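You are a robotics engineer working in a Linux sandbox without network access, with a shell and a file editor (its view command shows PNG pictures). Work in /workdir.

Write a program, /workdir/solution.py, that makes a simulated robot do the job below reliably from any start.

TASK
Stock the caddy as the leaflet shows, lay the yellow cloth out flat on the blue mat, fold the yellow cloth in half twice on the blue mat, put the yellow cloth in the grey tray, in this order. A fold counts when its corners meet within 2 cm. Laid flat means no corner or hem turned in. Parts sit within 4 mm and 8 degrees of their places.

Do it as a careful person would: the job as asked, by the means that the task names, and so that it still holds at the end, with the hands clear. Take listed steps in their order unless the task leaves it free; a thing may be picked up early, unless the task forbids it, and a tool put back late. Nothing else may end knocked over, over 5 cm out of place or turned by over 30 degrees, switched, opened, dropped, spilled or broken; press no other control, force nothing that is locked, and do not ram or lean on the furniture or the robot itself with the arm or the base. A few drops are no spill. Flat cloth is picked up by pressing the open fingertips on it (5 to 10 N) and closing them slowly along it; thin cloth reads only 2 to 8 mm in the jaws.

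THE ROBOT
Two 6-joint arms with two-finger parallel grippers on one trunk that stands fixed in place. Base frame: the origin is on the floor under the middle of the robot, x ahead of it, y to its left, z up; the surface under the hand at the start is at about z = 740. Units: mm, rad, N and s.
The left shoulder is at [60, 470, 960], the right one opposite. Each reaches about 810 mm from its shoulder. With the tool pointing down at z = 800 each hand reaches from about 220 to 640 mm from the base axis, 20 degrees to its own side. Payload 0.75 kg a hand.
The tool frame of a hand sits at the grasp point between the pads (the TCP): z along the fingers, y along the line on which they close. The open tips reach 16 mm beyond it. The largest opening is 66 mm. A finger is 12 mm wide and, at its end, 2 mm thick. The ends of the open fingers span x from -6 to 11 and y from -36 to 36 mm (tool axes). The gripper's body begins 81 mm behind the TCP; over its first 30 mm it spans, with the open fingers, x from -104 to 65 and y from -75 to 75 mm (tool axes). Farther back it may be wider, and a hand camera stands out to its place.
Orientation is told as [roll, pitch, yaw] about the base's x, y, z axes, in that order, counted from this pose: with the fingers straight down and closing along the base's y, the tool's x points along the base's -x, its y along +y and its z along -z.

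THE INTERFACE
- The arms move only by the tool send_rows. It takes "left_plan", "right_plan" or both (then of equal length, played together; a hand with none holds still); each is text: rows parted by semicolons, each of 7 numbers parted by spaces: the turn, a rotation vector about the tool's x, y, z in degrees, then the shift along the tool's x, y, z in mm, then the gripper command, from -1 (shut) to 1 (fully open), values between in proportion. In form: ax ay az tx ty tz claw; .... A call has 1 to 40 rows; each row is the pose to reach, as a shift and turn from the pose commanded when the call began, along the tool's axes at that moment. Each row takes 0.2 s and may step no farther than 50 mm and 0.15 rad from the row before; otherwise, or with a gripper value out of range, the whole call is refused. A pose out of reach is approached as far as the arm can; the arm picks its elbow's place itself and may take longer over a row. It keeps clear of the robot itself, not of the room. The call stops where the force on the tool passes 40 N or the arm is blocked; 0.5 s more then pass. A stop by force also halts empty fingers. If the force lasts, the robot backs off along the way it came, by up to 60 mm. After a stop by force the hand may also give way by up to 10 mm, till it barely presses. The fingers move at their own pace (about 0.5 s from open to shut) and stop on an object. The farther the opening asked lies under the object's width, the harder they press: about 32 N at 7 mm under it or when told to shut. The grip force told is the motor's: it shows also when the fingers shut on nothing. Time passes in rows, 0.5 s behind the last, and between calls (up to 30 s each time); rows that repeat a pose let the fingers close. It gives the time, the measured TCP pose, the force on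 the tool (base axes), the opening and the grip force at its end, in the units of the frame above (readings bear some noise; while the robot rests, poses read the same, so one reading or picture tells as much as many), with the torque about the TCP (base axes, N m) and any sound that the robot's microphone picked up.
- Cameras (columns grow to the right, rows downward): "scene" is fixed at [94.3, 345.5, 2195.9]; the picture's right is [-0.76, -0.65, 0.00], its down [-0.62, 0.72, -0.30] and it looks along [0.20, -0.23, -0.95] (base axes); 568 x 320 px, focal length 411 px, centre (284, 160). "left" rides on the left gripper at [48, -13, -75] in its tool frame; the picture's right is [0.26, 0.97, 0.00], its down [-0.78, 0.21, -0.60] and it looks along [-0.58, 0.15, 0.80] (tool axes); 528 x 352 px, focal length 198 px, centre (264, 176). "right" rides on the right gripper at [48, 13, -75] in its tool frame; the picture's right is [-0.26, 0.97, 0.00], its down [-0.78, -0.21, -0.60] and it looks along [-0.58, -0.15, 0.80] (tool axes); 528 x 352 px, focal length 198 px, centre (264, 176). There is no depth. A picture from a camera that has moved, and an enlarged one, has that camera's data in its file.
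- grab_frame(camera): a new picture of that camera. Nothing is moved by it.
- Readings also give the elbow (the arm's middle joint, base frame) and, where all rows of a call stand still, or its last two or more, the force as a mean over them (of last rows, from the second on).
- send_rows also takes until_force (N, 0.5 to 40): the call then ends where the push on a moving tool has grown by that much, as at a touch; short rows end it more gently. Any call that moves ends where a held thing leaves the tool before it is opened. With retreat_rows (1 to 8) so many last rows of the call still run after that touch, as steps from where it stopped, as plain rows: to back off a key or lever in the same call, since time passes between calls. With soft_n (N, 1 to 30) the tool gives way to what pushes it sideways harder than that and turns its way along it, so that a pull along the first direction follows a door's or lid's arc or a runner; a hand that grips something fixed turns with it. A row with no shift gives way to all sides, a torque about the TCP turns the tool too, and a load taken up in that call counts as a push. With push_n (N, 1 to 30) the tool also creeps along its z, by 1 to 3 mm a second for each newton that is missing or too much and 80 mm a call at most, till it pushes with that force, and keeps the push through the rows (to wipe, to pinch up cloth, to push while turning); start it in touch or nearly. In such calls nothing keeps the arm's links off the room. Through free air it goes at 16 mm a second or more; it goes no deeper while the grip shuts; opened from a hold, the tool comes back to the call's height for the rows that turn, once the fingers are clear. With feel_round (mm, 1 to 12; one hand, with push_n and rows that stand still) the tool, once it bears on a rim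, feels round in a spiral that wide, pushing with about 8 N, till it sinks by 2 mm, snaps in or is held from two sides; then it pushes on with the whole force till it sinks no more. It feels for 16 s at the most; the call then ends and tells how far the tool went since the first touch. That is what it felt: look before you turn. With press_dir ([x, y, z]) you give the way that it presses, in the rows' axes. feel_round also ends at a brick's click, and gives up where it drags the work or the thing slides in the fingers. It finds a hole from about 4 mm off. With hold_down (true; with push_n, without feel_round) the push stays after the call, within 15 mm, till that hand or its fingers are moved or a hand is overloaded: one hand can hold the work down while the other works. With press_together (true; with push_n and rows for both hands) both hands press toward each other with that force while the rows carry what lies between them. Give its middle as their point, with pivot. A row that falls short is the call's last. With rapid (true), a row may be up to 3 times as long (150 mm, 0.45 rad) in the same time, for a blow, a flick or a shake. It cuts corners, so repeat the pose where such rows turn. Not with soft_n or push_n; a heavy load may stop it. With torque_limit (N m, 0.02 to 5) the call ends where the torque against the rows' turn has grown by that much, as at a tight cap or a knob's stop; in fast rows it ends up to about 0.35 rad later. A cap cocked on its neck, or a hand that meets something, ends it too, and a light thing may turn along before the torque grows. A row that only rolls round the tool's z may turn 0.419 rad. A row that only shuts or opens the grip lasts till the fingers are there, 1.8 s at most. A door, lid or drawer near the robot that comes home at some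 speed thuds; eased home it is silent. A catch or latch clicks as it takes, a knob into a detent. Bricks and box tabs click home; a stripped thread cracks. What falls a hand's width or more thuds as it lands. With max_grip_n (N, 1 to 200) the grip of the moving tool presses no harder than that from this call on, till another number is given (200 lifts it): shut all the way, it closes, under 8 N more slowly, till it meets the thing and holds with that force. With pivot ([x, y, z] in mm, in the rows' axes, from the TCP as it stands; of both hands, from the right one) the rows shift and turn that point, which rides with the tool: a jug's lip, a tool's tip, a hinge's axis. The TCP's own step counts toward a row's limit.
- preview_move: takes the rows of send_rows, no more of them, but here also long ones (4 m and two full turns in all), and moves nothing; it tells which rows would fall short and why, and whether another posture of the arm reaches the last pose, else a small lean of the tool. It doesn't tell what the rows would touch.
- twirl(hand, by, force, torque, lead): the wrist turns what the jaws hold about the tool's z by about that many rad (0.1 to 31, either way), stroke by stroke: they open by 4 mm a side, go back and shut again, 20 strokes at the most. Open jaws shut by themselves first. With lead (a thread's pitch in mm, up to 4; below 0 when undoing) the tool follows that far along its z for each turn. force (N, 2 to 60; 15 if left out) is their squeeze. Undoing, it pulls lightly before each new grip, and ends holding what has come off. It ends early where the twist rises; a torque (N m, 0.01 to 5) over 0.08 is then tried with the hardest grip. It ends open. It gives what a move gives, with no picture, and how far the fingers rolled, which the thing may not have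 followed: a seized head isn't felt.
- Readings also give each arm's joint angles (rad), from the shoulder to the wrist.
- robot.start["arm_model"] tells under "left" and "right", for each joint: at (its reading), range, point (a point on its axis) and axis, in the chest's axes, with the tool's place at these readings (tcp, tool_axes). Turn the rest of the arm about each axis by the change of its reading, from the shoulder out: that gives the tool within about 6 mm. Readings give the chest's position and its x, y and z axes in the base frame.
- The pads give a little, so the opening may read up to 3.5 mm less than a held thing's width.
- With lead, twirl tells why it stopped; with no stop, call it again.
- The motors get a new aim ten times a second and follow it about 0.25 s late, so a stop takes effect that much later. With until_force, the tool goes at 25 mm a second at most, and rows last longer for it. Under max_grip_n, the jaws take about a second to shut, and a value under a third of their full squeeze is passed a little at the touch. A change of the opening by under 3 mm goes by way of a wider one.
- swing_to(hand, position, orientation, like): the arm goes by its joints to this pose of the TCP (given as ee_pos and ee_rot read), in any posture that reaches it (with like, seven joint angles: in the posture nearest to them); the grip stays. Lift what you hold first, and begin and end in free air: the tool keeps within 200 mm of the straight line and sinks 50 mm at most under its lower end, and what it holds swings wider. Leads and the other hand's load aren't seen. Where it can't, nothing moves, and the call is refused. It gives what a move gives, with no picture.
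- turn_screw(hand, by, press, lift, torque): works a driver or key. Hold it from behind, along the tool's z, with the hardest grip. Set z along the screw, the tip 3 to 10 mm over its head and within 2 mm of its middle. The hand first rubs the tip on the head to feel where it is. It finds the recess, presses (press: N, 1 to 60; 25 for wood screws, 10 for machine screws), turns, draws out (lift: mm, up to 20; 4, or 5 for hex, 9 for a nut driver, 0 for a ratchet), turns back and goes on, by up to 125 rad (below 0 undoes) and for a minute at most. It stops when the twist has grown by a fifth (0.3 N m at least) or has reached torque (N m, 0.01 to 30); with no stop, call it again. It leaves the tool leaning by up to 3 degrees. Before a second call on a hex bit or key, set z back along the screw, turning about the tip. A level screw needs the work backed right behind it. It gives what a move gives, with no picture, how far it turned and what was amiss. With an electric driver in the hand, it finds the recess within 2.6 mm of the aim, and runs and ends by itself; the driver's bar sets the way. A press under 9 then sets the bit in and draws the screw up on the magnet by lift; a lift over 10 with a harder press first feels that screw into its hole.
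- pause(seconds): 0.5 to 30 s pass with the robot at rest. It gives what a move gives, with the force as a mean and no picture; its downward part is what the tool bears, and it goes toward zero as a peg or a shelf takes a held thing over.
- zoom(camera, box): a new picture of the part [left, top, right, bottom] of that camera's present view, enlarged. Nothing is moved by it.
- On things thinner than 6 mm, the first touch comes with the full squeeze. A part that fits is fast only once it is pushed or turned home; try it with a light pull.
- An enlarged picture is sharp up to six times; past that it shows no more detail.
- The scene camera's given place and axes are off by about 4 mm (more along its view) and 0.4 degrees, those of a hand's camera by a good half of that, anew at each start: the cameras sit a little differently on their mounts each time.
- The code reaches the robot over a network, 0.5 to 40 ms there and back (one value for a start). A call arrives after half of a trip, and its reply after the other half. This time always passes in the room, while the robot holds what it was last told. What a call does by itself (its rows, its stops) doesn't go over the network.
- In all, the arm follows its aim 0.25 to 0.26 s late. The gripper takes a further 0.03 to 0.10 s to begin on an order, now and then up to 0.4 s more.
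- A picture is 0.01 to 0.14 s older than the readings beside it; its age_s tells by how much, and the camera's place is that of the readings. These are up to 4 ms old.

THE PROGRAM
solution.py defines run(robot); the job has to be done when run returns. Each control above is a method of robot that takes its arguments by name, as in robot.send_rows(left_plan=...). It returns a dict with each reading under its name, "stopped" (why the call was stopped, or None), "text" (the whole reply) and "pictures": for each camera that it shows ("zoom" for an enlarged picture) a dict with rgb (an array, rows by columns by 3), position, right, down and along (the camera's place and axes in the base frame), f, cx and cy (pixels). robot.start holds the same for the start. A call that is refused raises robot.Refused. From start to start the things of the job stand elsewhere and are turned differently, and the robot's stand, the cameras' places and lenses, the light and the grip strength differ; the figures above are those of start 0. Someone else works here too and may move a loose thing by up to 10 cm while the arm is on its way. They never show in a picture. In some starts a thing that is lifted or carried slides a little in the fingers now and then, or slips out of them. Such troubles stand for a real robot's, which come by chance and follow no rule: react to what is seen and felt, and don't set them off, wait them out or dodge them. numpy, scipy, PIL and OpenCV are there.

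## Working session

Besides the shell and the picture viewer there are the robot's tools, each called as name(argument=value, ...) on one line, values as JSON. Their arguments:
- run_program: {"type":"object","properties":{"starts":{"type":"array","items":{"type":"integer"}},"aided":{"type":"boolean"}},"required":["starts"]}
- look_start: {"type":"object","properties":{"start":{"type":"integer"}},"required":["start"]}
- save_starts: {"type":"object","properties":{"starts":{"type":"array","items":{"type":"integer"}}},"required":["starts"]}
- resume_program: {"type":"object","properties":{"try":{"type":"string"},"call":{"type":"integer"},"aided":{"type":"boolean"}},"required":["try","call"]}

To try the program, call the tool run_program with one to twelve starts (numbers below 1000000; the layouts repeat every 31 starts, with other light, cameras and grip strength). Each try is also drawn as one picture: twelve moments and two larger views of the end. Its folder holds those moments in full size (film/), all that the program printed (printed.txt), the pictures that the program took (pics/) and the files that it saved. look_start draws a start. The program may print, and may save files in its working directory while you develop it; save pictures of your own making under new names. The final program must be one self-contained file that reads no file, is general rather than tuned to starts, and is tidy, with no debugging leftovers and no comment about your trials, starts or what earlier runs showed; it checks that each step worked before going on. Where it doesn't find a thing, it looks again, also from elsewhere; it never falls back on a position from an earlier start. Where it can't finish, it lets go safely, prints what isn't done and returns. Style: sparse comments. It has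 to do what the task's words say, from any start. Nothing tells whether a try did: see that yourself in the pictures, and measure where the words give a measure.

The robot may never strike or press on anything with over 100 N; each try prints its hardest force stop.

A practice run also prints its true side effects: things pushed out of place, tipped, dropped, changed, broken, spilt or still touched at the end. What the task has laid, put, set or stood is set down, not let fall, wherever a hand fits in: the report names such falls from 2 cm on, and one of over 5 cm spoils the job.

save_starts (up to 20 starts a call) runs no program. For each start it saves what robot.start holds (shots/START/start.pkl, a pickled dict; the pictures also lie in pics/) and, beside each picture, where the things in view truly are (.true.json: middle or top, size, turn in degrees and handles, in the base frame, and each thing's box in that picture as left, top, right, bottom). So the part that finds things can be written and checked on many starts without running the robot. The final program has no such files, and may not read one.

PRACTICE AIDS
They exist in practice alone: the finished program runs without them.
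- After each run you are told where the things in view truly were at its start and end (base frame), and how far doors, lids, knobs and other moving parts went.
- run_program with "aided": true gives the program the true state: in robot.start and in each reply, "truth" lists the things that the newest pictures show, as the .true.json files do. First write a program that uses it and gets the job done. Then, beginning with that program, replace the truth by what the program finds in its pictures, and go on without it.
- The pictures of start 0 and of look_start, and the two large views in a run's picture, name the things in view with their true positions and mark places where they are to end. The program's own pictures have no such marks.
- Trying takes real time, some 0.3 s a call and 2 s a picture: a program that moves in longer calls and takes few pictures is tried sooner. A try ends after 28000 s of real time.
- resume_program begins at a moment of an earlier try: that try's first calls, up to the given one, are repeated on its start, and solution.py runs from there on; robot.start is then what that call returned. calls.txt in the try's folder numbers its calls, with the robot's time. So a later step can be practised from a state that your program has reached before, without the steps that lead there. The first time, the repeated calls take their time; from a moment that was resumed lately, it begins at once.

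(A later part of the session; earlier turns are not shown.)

View /workdir/v/a.png

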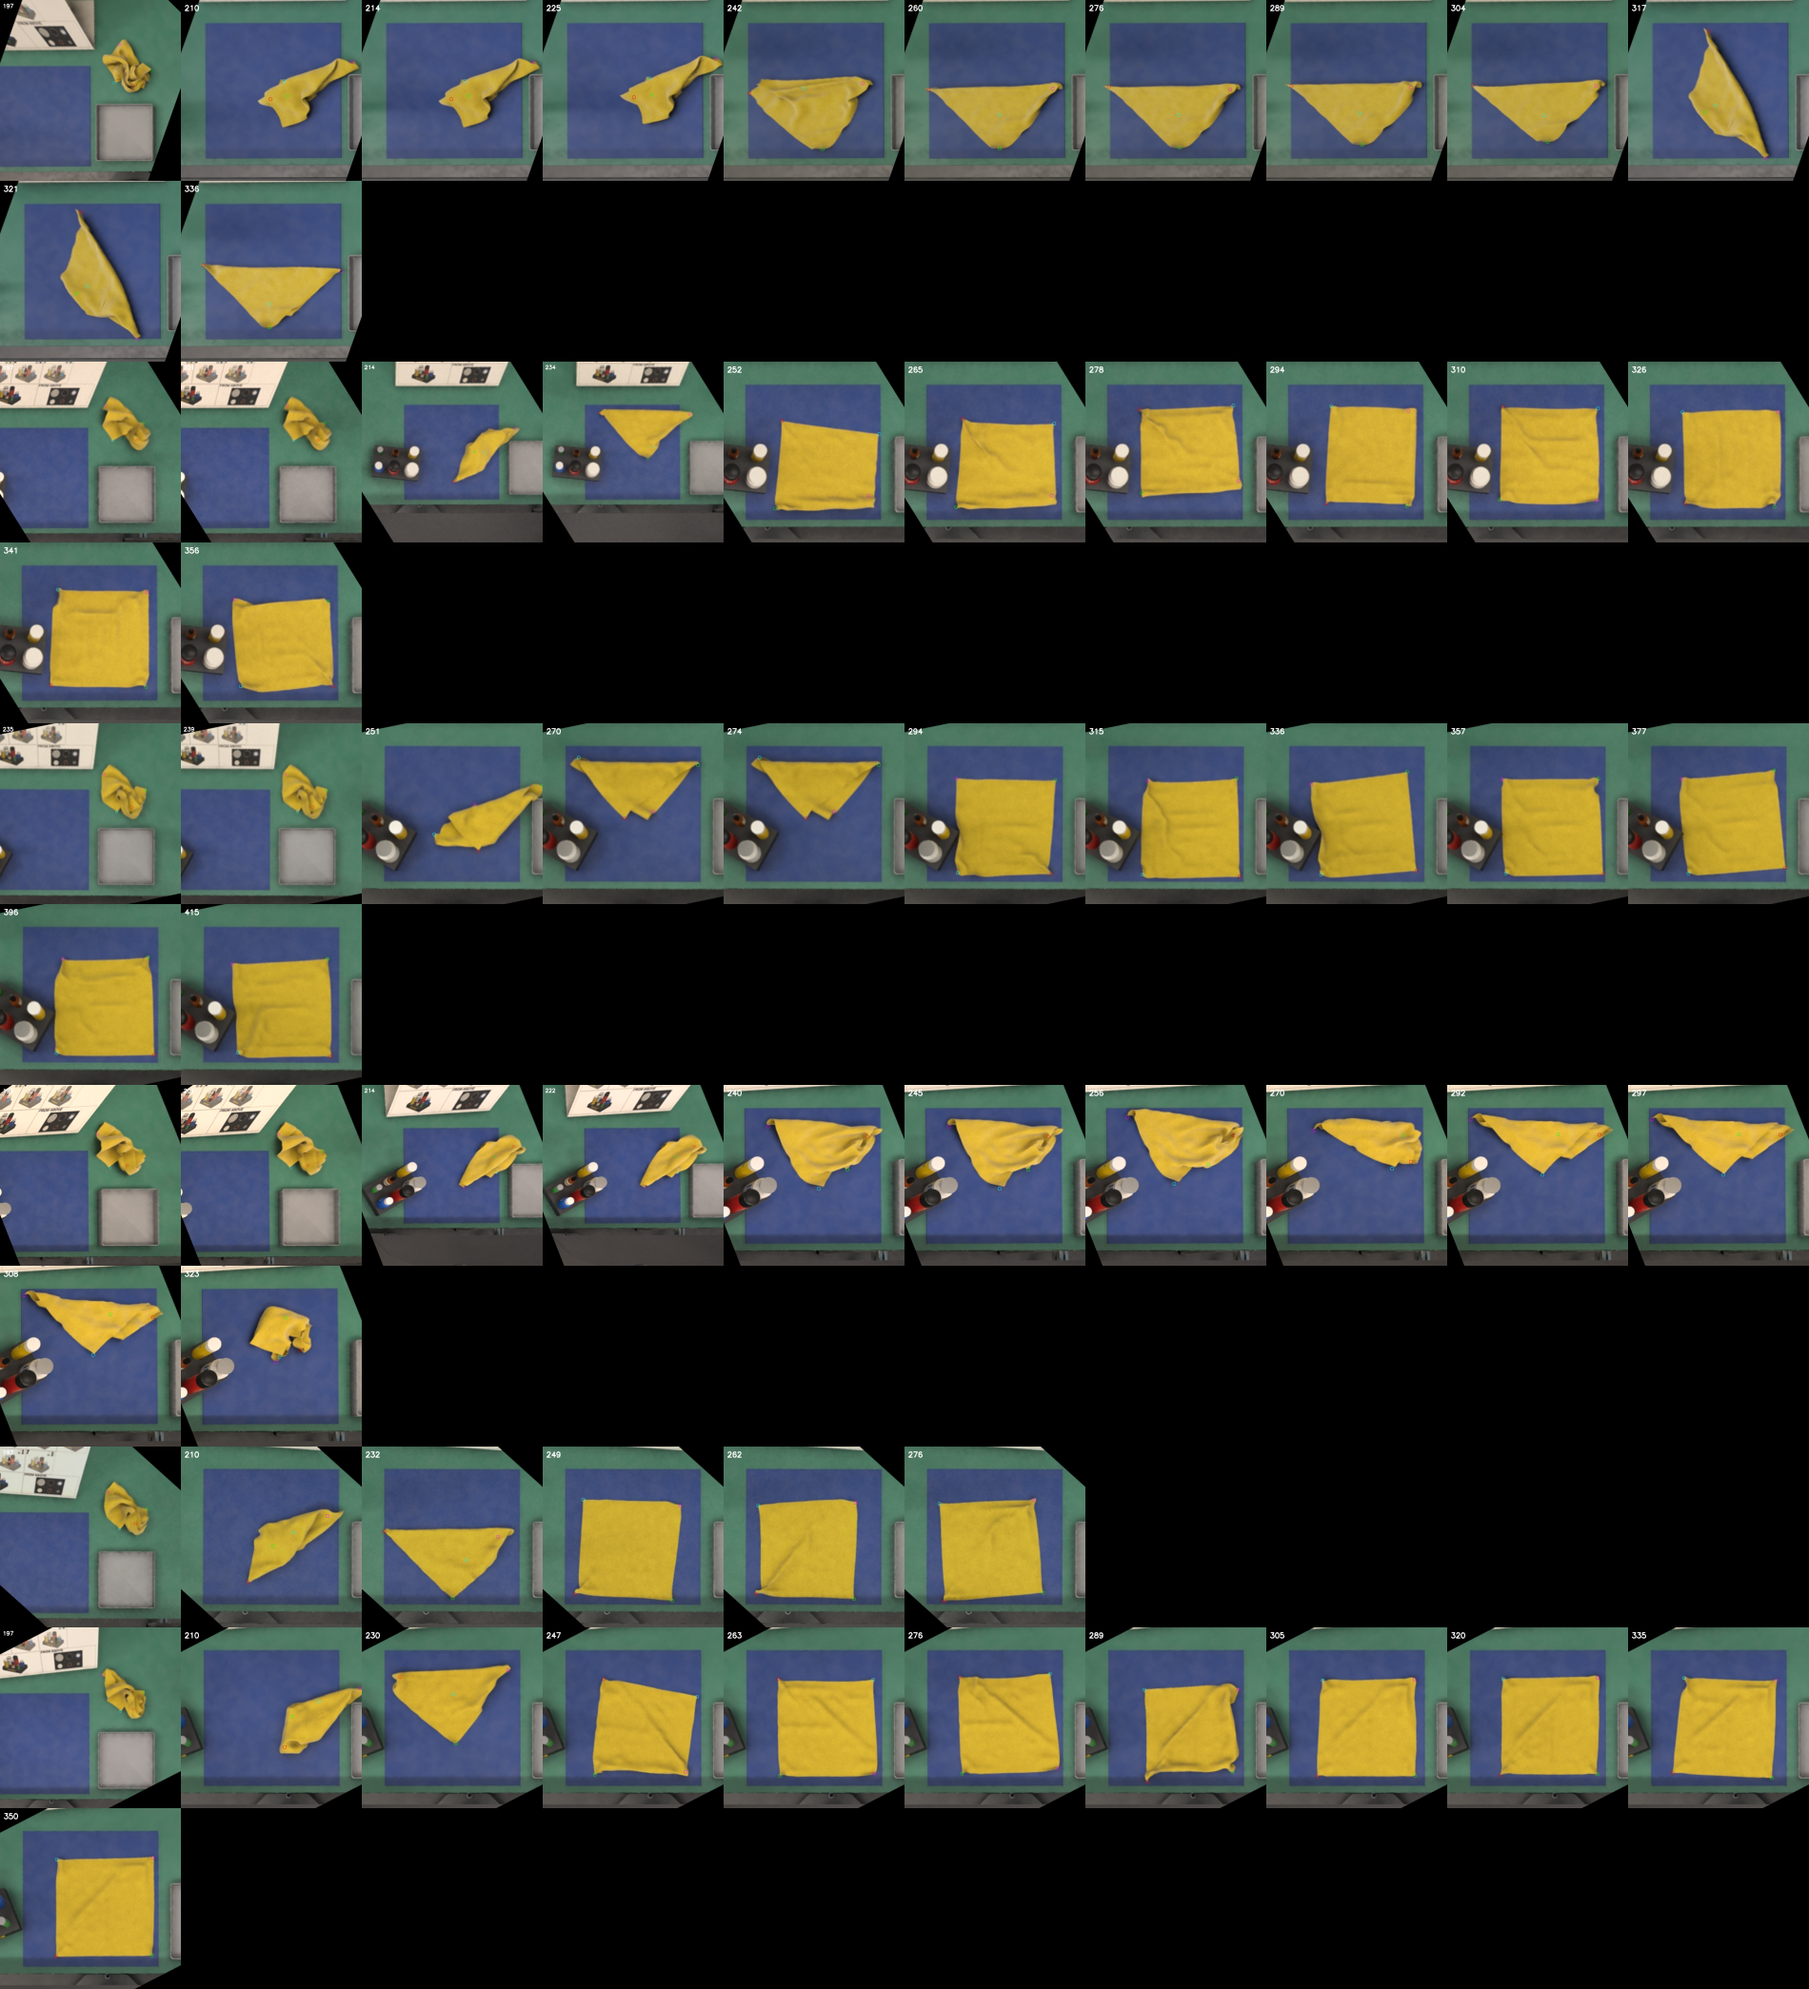

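```bash
cd /workdir && wc -l src/*.py && cat build.sh
```

```text
   432 src/cloth.py
   385 src/core.py
    27 src/core0.py
    20 src/exp1.py
     8 src/exp10.py
     9 src/exp11.py
    18 src/exp2.py
     6 src/exp3.py
    17 src/exp4.py
    16 src/exp5.py
    10 src/exp6.py
    45 src/exp7.py
    23 src/exp8.py
    33 src/exp9.py
    33 src/expl.py
   113 src/fold.py
   113 src/job.py
    79 src/logger.py
   212 src/stock.py
   523 src/vision.py
  2122 total
#!/bin/bash
cd /workdir; cat src/core.py src/vision.py src/job.py src/stock.py src/cloth.py src/fold.py src/logger.py src/$1.py > solution.py; python3 -m py_compile solution.py; date
```

```bash
cd /workdir && cat src/core.py
```

```text
"""Stock the cleaning caddy, then spread, fold and tray the yellow cloth."""
import functools
import itertools
import re

import cv2
import numpy as np
from scipy.spatial import cKDTree
from scipy.spatial.transform import Rotation

HANDS = ('left', 'right')
UP = np.array([0., 0., 1.])
TABLE = 740.
MAT_TOP = TABLE + 2
OPEN = 66.
TIP = 16.


class Failed(Exception):
    pass


# ---------------------------------------------------------------- geometry

def norm(v):
    return np.linalg.norm(v, axis=-1)


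def unit(v):
    v = np.asarray(v, float)
    return v / (norm(v)[..., None] + 1e-12)


def at(xy, z):
    return np.array([xy[0], xy[1], z], float)


def heading(v):
    return np.arctan2(v[1], v[0])


def toward(angle):
    return np.array([np.cos(angle), np.sin(angle)])


def perp(v):
    return np.array([-v[1], v[0]])


def wrap(angle, period=2 * np.pi):
    return (angle + period / 2) % period - period / 2


def rot(x, y=None, z=None):
    return cv2.Rodrigues(np.array(x if y is None else [x, y, z], float))[0]


def rotvec(R):
    return Rotation.from_matrix(R).as_rotvec()


def pose(p=(0, 0, 0), R=np.eye(3)):
    T = np.eye(4)
    T[:3, :3], T[:3, 3] = R, p
    return T


def nudge(x):
    return pose(x[:3], rot(x[3:6]))


def inv(T):
    return pose(-T[:3, :3].T @ T[:3, 3], T[:3, :3].T)


def apply(T, X):
    return np.asarray(X, float) @ T[:3, :3].T + T[:3, 3]


def shifted(T, d):
    return pose(T[:3, 3] + d, T[:3, :3])


def drawn_back(T, distance):
    return shifted(T, -distance * T[:3, 2])


def blend(A, B, t):
    turn = rotvec(A[:3, :3].T @ B[:3, :3])
    return pose(A[:3, 3] + t * (B[:3, 3] - A[:3, 3]), A[:3, :3] @ rot(t * turn))


def resampled(poses, count):
    places = np.arange(1, count) * (len(poses) - 1) / count
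    return [blend(poses[int(t)], poses[int(t) + 1], t % 1) for t in places] + poses[-1:]


def leaning(p, yaw, lean):
    """Tool at p, its jaws closing level and across yaw, its fingers leaning toward yaw."""
    return pose(p, rot(0, 0, yaw) @ rot(0, -lean, 0) @ DOWN)


def tips(T):
    return T[:3, 3] + TIP * T[:3, 2]


def camera_pose(picture):
    axes = np.array([picture['right'], picture['down'], picture['along']]).T
    return pose(picture['position'], Rotation.from_matrix(axes).as_matrix())


# ---------------------------------------------------------------- arms

UPPER = np.array([59.55, 0., 300.])
FORE = 300.
WRIST = 199.8
FLANGE = np.array([[0., 0., 1.], [0., 1., 0.], [-1., 0., 0.]])
DOWN = np.diag([-1., 1., -1.])
REACH = 590.
STIFFNESS = np.array([43., 265., 227., 78., 37., 10.])
FRICTION = np.array([.002, .011, .008, .001, .003, .001])


def block(low, high, counts):
    """Points through a solid between two rectangles, each given as (z, x0, x1, y0, y1)."""
    u, v, w = (g.ravel() for g in np.meshgrid(*[np.linspace(0, 1, n) for n in counts]))
    z, x0, x1, y0, y1 = np.outer(low, 1 - w) + np.outer(high, w)
    return np.c_[x0 + u * (x1 - x0), y0 + v * (y1 - y0), z]


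@functools.lru_cache(None)
def hand_shape(side, gap):
    """Convex pieces of a hand in its tool frame; the first two are the fingers' ends."""
    g, cam = gap / 2, -13 if side == 'left' else 13
    end = block((TIP, -6, 6, g, g + 2), (-45, -29, 29, g + 5, g + 27), (4, 2, 7))
    root = block((-45, -29, 29, g + 5, g + 27), (-72, -24, 24, g + 5, g + 28), (4, 2, 3))
    return [end, end * [1, -1, 1], root, root * [1, -1, 1],
            block((-72, -22, 22, -75, 75), (-97, -22, 22, -75, 75), (4, 11, 2)),
            block((-73, 22, 66, cam - 11, cam + 11), (-96, 22, 66, cam - 11, cam + 11), (4, 3, 2)),
            block((-103, -105, -28, -24, 24), (-148, -105, -28, -24, 24), (6, 4, 3)),
            block((-97, -30, 30, -28, 28), (-225, -30, 30, -32, 32), (3, 3, 6))]


class Arm:
    """Kinematics of one arm, as its motors read it and as it truly stands."""

    def __init__(self, side, model, chest):
        self.side = side
        self.shoulder = np.array(model['point'][1]) + np.round(chest)
        self.limits = np.delete(np.array(model['range']), 2, 0)
        self.error = np.zeros(21)
        self.mount = None
        self.read = self.aim = self.goal = None
        self.gap = self.opening = OPEN
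        self.way = np.zeros(6)
        self.trim = np.zeros(6)

    def elbow(self, q):
        return self.shoulder + rot(0, 0, q[0]) @ rot(0, q[1], 0) @ UPPER

    def forward(self, q):
        R = rot(0, 0, q[0]) @ rot(0, q[1], 0)
        p = self.shoulder + R @ UPPER
        R = R @ rot(0, q[2] - np.pi / 2, 0) @ rot(q[3], 0, 0)
        p = p + R[:, 0] * FORE
        R = R @ rot(0, q[4], 0) @ rot(q[5], 0, 0)
        return pose(p + R[:, 0] * WRIST, R @ FLANGE)

    def joints(self, T):
        w = T[:3, 3] - WRIST * T[:3, 2] - self.shoulder
        upper = norm(UPPER)
        d = np.clip(norm(w), 50, upper + FORE - 1)
        slope = np.arctan2(norm(w[:2]), w[2])
        a = slope - np.arccos((upper ** 2 + d * d - FORE ** 2) / (2 * upper * d))
        b = slope + np.arccos((FORE ** 2 + d * d - upper ** 2) / (2 * FORE * d))
        a -= np.arctan2(UPPER[0], UPPER[2])
        M = (rot(0, 0, heading(w)) @ rot(0, b - np.pi / 2, 0)).T @ T[:3, :3] @ FLANGE.T
        return np.array([heading(w), a, b - a, np.arctan2(M[1, 0], -M[2, 0]),
                         np.arccos(np.clip(M[0, 0], -1, 1)), np.arctan2(M[0, 1], M[0, 2])])

    def reaches(self, T, spare=0.):
        q = self.joints(T)
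        return (norm(T[:3, 3] - WRIST * T[:3, 2] - self.shoulder) < REACH + 3 - spare
                and q[4] > .15 and abs(q[3]) < 1.9
                and (q > self.limits[:, 0] + .15).all() and (q < self.limits[:, 1] - .15).all())

    def true_pose(self, q, error=None):
        e = self.error if error is None else error
        base = pose(self.shoulder) @ nudge(e[6:12]) @ pose(-self.shoulder)
        bend = e[12:15] * np.sin([q[1] + .2, q[1] + q[2], q[1] + q[2] + q[4]])
        return base @ self.forward(q + e[:6] + [0, bend[0], bend[1], 0, bend[2], 0])

    def camera_on_tool(self, error=None):
        e = self.error if error is None else error
        return self.mount @ nudge(e[15:21])

    def joints_for(self, T):
        guess = T
        for _ in range(4):
            q = self.joints(guess)
            guess = self.forward(q) @ inv(self.true_pose(q)) @ T
        return self.joints(guess)

    @property
    def q(self):
        return self.joints(self.read)

    @property
    def tool(self):
        return self.true_pose(self.q)

    def shape(self, T, gap, links=4):
        """Convex pieces of the hand and of so many links behind it, in the base frame."""
        q = self.joints(T)
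        pieces = [apply(T, piece) for piece in hand_shape(self.side, round(gap))]
        chain = [T[:3, 3] - WRIST * T[:3, 2], self.elbow(q),
                 self.shoulder + rot(0, 0, q[0]) @ rot(0, q[1], 0) @ (UPPER * UP),
                 self.shoulder, at(self.shoulder, TABLE + 60)]
        for a, b, r in zip(chain, chain[1:], (32, 45, 35, 75)[:links]):
            along, across = unit(b - a), at(perp(toward(q[0])), 0)
            frame = pose(a, np.c_[np.cross(across, along), across, along])
            pieces.append(apply(frame, block((-20, -r, r, -r - 14, r + 14),
                                             (norm(b - a) + 20, -r, r, -r - 14, r + 14), (2, 3, 7))))
        return pieces

    def lead(self, q, way):
        """How far the motors must aim past q to beat gravity and friction."""
        out = np.sin(q[1] + .2)
        sag = np.array([0, -.007 - .016 * out, -.008 * np.sin(q[1] + q[2]), 0, 0, 0])
        return sag + way * FRICTION * [1, .5 + out, 1, 1, 1, 1] + self.trim

    def bend_for(self, q, force):
        """How far the motors must aim past q for the fingertips to press down with this force."""
        rise = np.array([tips(self.forward(q + d))[2] for d in np.eye(6) * 1e-3]) - tips(self.forward(q))[2]
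        return -force * rise / STIFFNESS

    @property
    def grips(self):
        return self.gap > self.opening + .5

    def bearing(self, p):
        return heading(np.asarray(p)[:2] - self.shoulder[:2])

    def pointing(self, p, yaw=None, lean=0., length=WRIST):
        """Tool at p, fingers down, leaning outward by at least `lean` and as far as reach needs."""
        b = self.bearing(p)
        R = rot(0, 0, b if yaw is None else yaw) @ DOWN
        axis = at(-perp(toward(b)), 0)
        while lean < 1.2 and norm(p - length * (rot(lean * axis) @ R)[:, 2] - self.shoulder) > REACH:
            lean += .01
        return pose(p, rot(lean * axis) @ R)

    def tips_at(self, p, yaw=None, lean=0.):
        """As pointing, for the point between the fingertips."""
        T = self.pointing(p, yaw, lean, WRIST + TIP)
        return shifted(T, -TIP * T[:3, 2])

    def route(self, A, B):
        """A straight way from A to B on which the wrist stays within its range."""
        qa, qb = self.joints(A), self.joints(B)
        n = int(max(norm(B[:3, 3] - A[:3, 3]) / 40, abs(qb - qa).max() / .22)) + 1
        return [self.within_reach(pose(blend(A, B, t)[:3, 3], self.forward(qa + t * (qb - qa))[:3, :3]))
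                for t in np.arange(1, n) / n] + [B]

    def within_reach(self, T):
        w = T[:3, 3] - WRIST * T[:3, 2] - self.shoulder
        return shifted(T, -unit(w * [1, 1, 0]) * max(0, norm(w) - REACH))


class Body:
    """The robot's controls in terms of true tool poses."""

    def __init__(self, robot):
        self.robot = robot
        start = robot.start
        self.arms = {h: Arm(h, start['arm_model'][h], start['chest position']) for h in HANDS}
        self.left, self.right = self.arms['left'], self.arms['right']
        self.take(start)
        for arm in self.arms.values():
            arm.aim = arm.goal = arm.read
            arm.mount = inv(arm.read) @ camera_pose(start['pictures'][arm.side])

    def take(self, reply):
        self.reply = reply
        for h, arm in self.arms.items():
            R = Rotation.from_euler('xyz', reply[h + '_ee_rot']).as_matrix() @ DOWN
            arm.read = pose(reply[h + '_ee_pos'], R)
            arm.gap = reply[h + '_finger_gap']
            arm.force = np.array(reply.get(h + '_mean force', reply[h + '_contact_force']))

    def swing(self, arm, T):
        q = arm.joints_for(T)
        arm.way = np.sign(q - arm.q)
        arm.trim[:] = 0
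        aim = arm.forward(q + arm.lead(q, arm.way))
        sign = -1 if arm.side == 'left' else 1
        self.take(self.robot.swing_to(
            hand=arm.side, position=aim[:3, 3].tolist(),
            orientation=Rotation.from_matrix(aim[:3, :3] @ DOWN).as_euler('xyz').tolist(),
            like=np.insert(q * [sign, 1, 1, sign, 1, sign], 2, 0).tolist()))
        arm.aim, arm.goal = aim, T

    def play(self, rows):
        """rows: for each arm a list of (aimed pose, opening). True if all of them ran."""
        gripping = [arm for arm in rows if arm.grips and rows[arm][-1][1] <= arm.opening]
        while all(rows.values()):
            rows, plans = self.within_limits(rows), {}
            for arm, steps in rows.items():
                lines = []
                for T, opening in steps[:40]:
                    D = inv(arm.aim) @ T
                    numbers = [*np.degrees(rotvec(D[:3, :3])), *D[:3, 3], 2 * opening / OPEN - 1]
                    lines.append(' '.join('%.3f' % v for v in numbers))
                plans[arm.side + '_plan'] = '; '.join(lines)
            self.take(self.robot.send_rows(**plans))
            slip = re.search(r'row (\d+).*left the tool', self.reply['stopped'] or '')
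            done = int(slip[1]) if slip else 40
            for arm, steps in rows.items():
                arm.aim, arm.opening = steps[:done][-1]
            if self.reply['stopped'] or 'out of reach' in self.reply['text']:
                for arm in rows:
                    arm.aim = arm.read
                if not (slip and all(arm.grips for arm in gripping)):
                    for arm in rows:
                        arm.goal = arm.tool
                    return False
            rows = {arm: steps[done:] for arm, steps in rows.items()}
        return True

    def follow(self, paths, speed=150., opening=None, rest=0):
        """Lead the arms together through their lists of poses."""
        count = max(len(path) for path in paths.values())
        paths = {arm: resampled([arm.goal, *path], count) for arm, path in paths.items()}
        rows = {arm: [] for arm in paths}
        last = {arm: (arm.goal, arm.q) for arm in paths}
        for k in range(count):
            moves = [inv(last[arm][0]) @ path[k] for arm, path in paths.items()]
            n = max(max(norm(D[:3, 3]) / (.2 * speed), norm(rotvec(D[:3, :3])) / .12) for D in moves)
            n = max(1, int(np.ceil(n)))
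            for arm, path in paths.items():
                begin, before = last[arm]
                for i in range(1, n + 1):
                    q = arm.joints_for(blend(begin, path[k], i / n))
                    arm.way = np.clip(arm.way + (q - before) / .003, -1, 1)
                    rows[arm].append(arm.forward(q + arm.lead(q, arm.way)))
                    before = q
                last[arm] = path[k], before
        for arm, aims in rows.items():
            arm.goal = paths[arm][-1]
            rows[arm] = [(T, arm.opening if opening is None else opening) for T in aims + aims[-1:] * rest]
        return self.play(rows)

    @staticmethod
    def within_limits(rows):
        fine = {arm: [(arm.aim, arm.opening)] for arm in rows}
        for row in zip(*rows.values()):
            steps = [inv(fine[arm][-1][0]) @ T for arm, (T, _) in zip(rows, row)]
            n = 1 + int(max(max(norm(D[:3, 3]) / 49, norm(rotvec(D[:3, :3])) / .145) for D in steps))
            for arm, (T, opening) in zip(rows, row):
                begin = fine[arm][-1][0]
                fine[arm] += [(blend(begin, T, i / n), opening) for i in range(1, n + 1)]
        return {arm: steps[1:] for arm, steps in fine.items()}

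    def move(self, arm, *poses, **options):
        return self.follow({arm: poses}, **options)

    def correct(self, *arms, share=1.):
        """From now on, make up for what these arms, free in the air, miss their goals by."""
        for arm in arms:
            arm.trim = np.clip(arm.trim + share * (arm.joints_for(arm.goal) - arm.q), -.04, .04)

    def jaws(self, arms, opening, steps=1, sink=0.):
        """Open or shut in even steps; rows that also move the hand keep an even pace."""
        shares = np.arange(1, steps + 1) / steps
        return self.play({arm: [(shifted(arm.aim, -sink * t * UP), arm.opening + t * (opening - arm.opening))
                                for t in [*shares, 1]] for arm in arms})

    def press(self, arms, stages):
        """At their goals, bear down through these stages of (force, opening), a row each."""
        rows = {}
        for arm in arms:
            q = arm.joints_for(arm.goal)
            rows[arm] = [(arm.forward(q + arm.lead(q, arm.way) + arm.bend_for(q, force)), opening)
                         for force, opening in stages]
        return self.play(rows)
```

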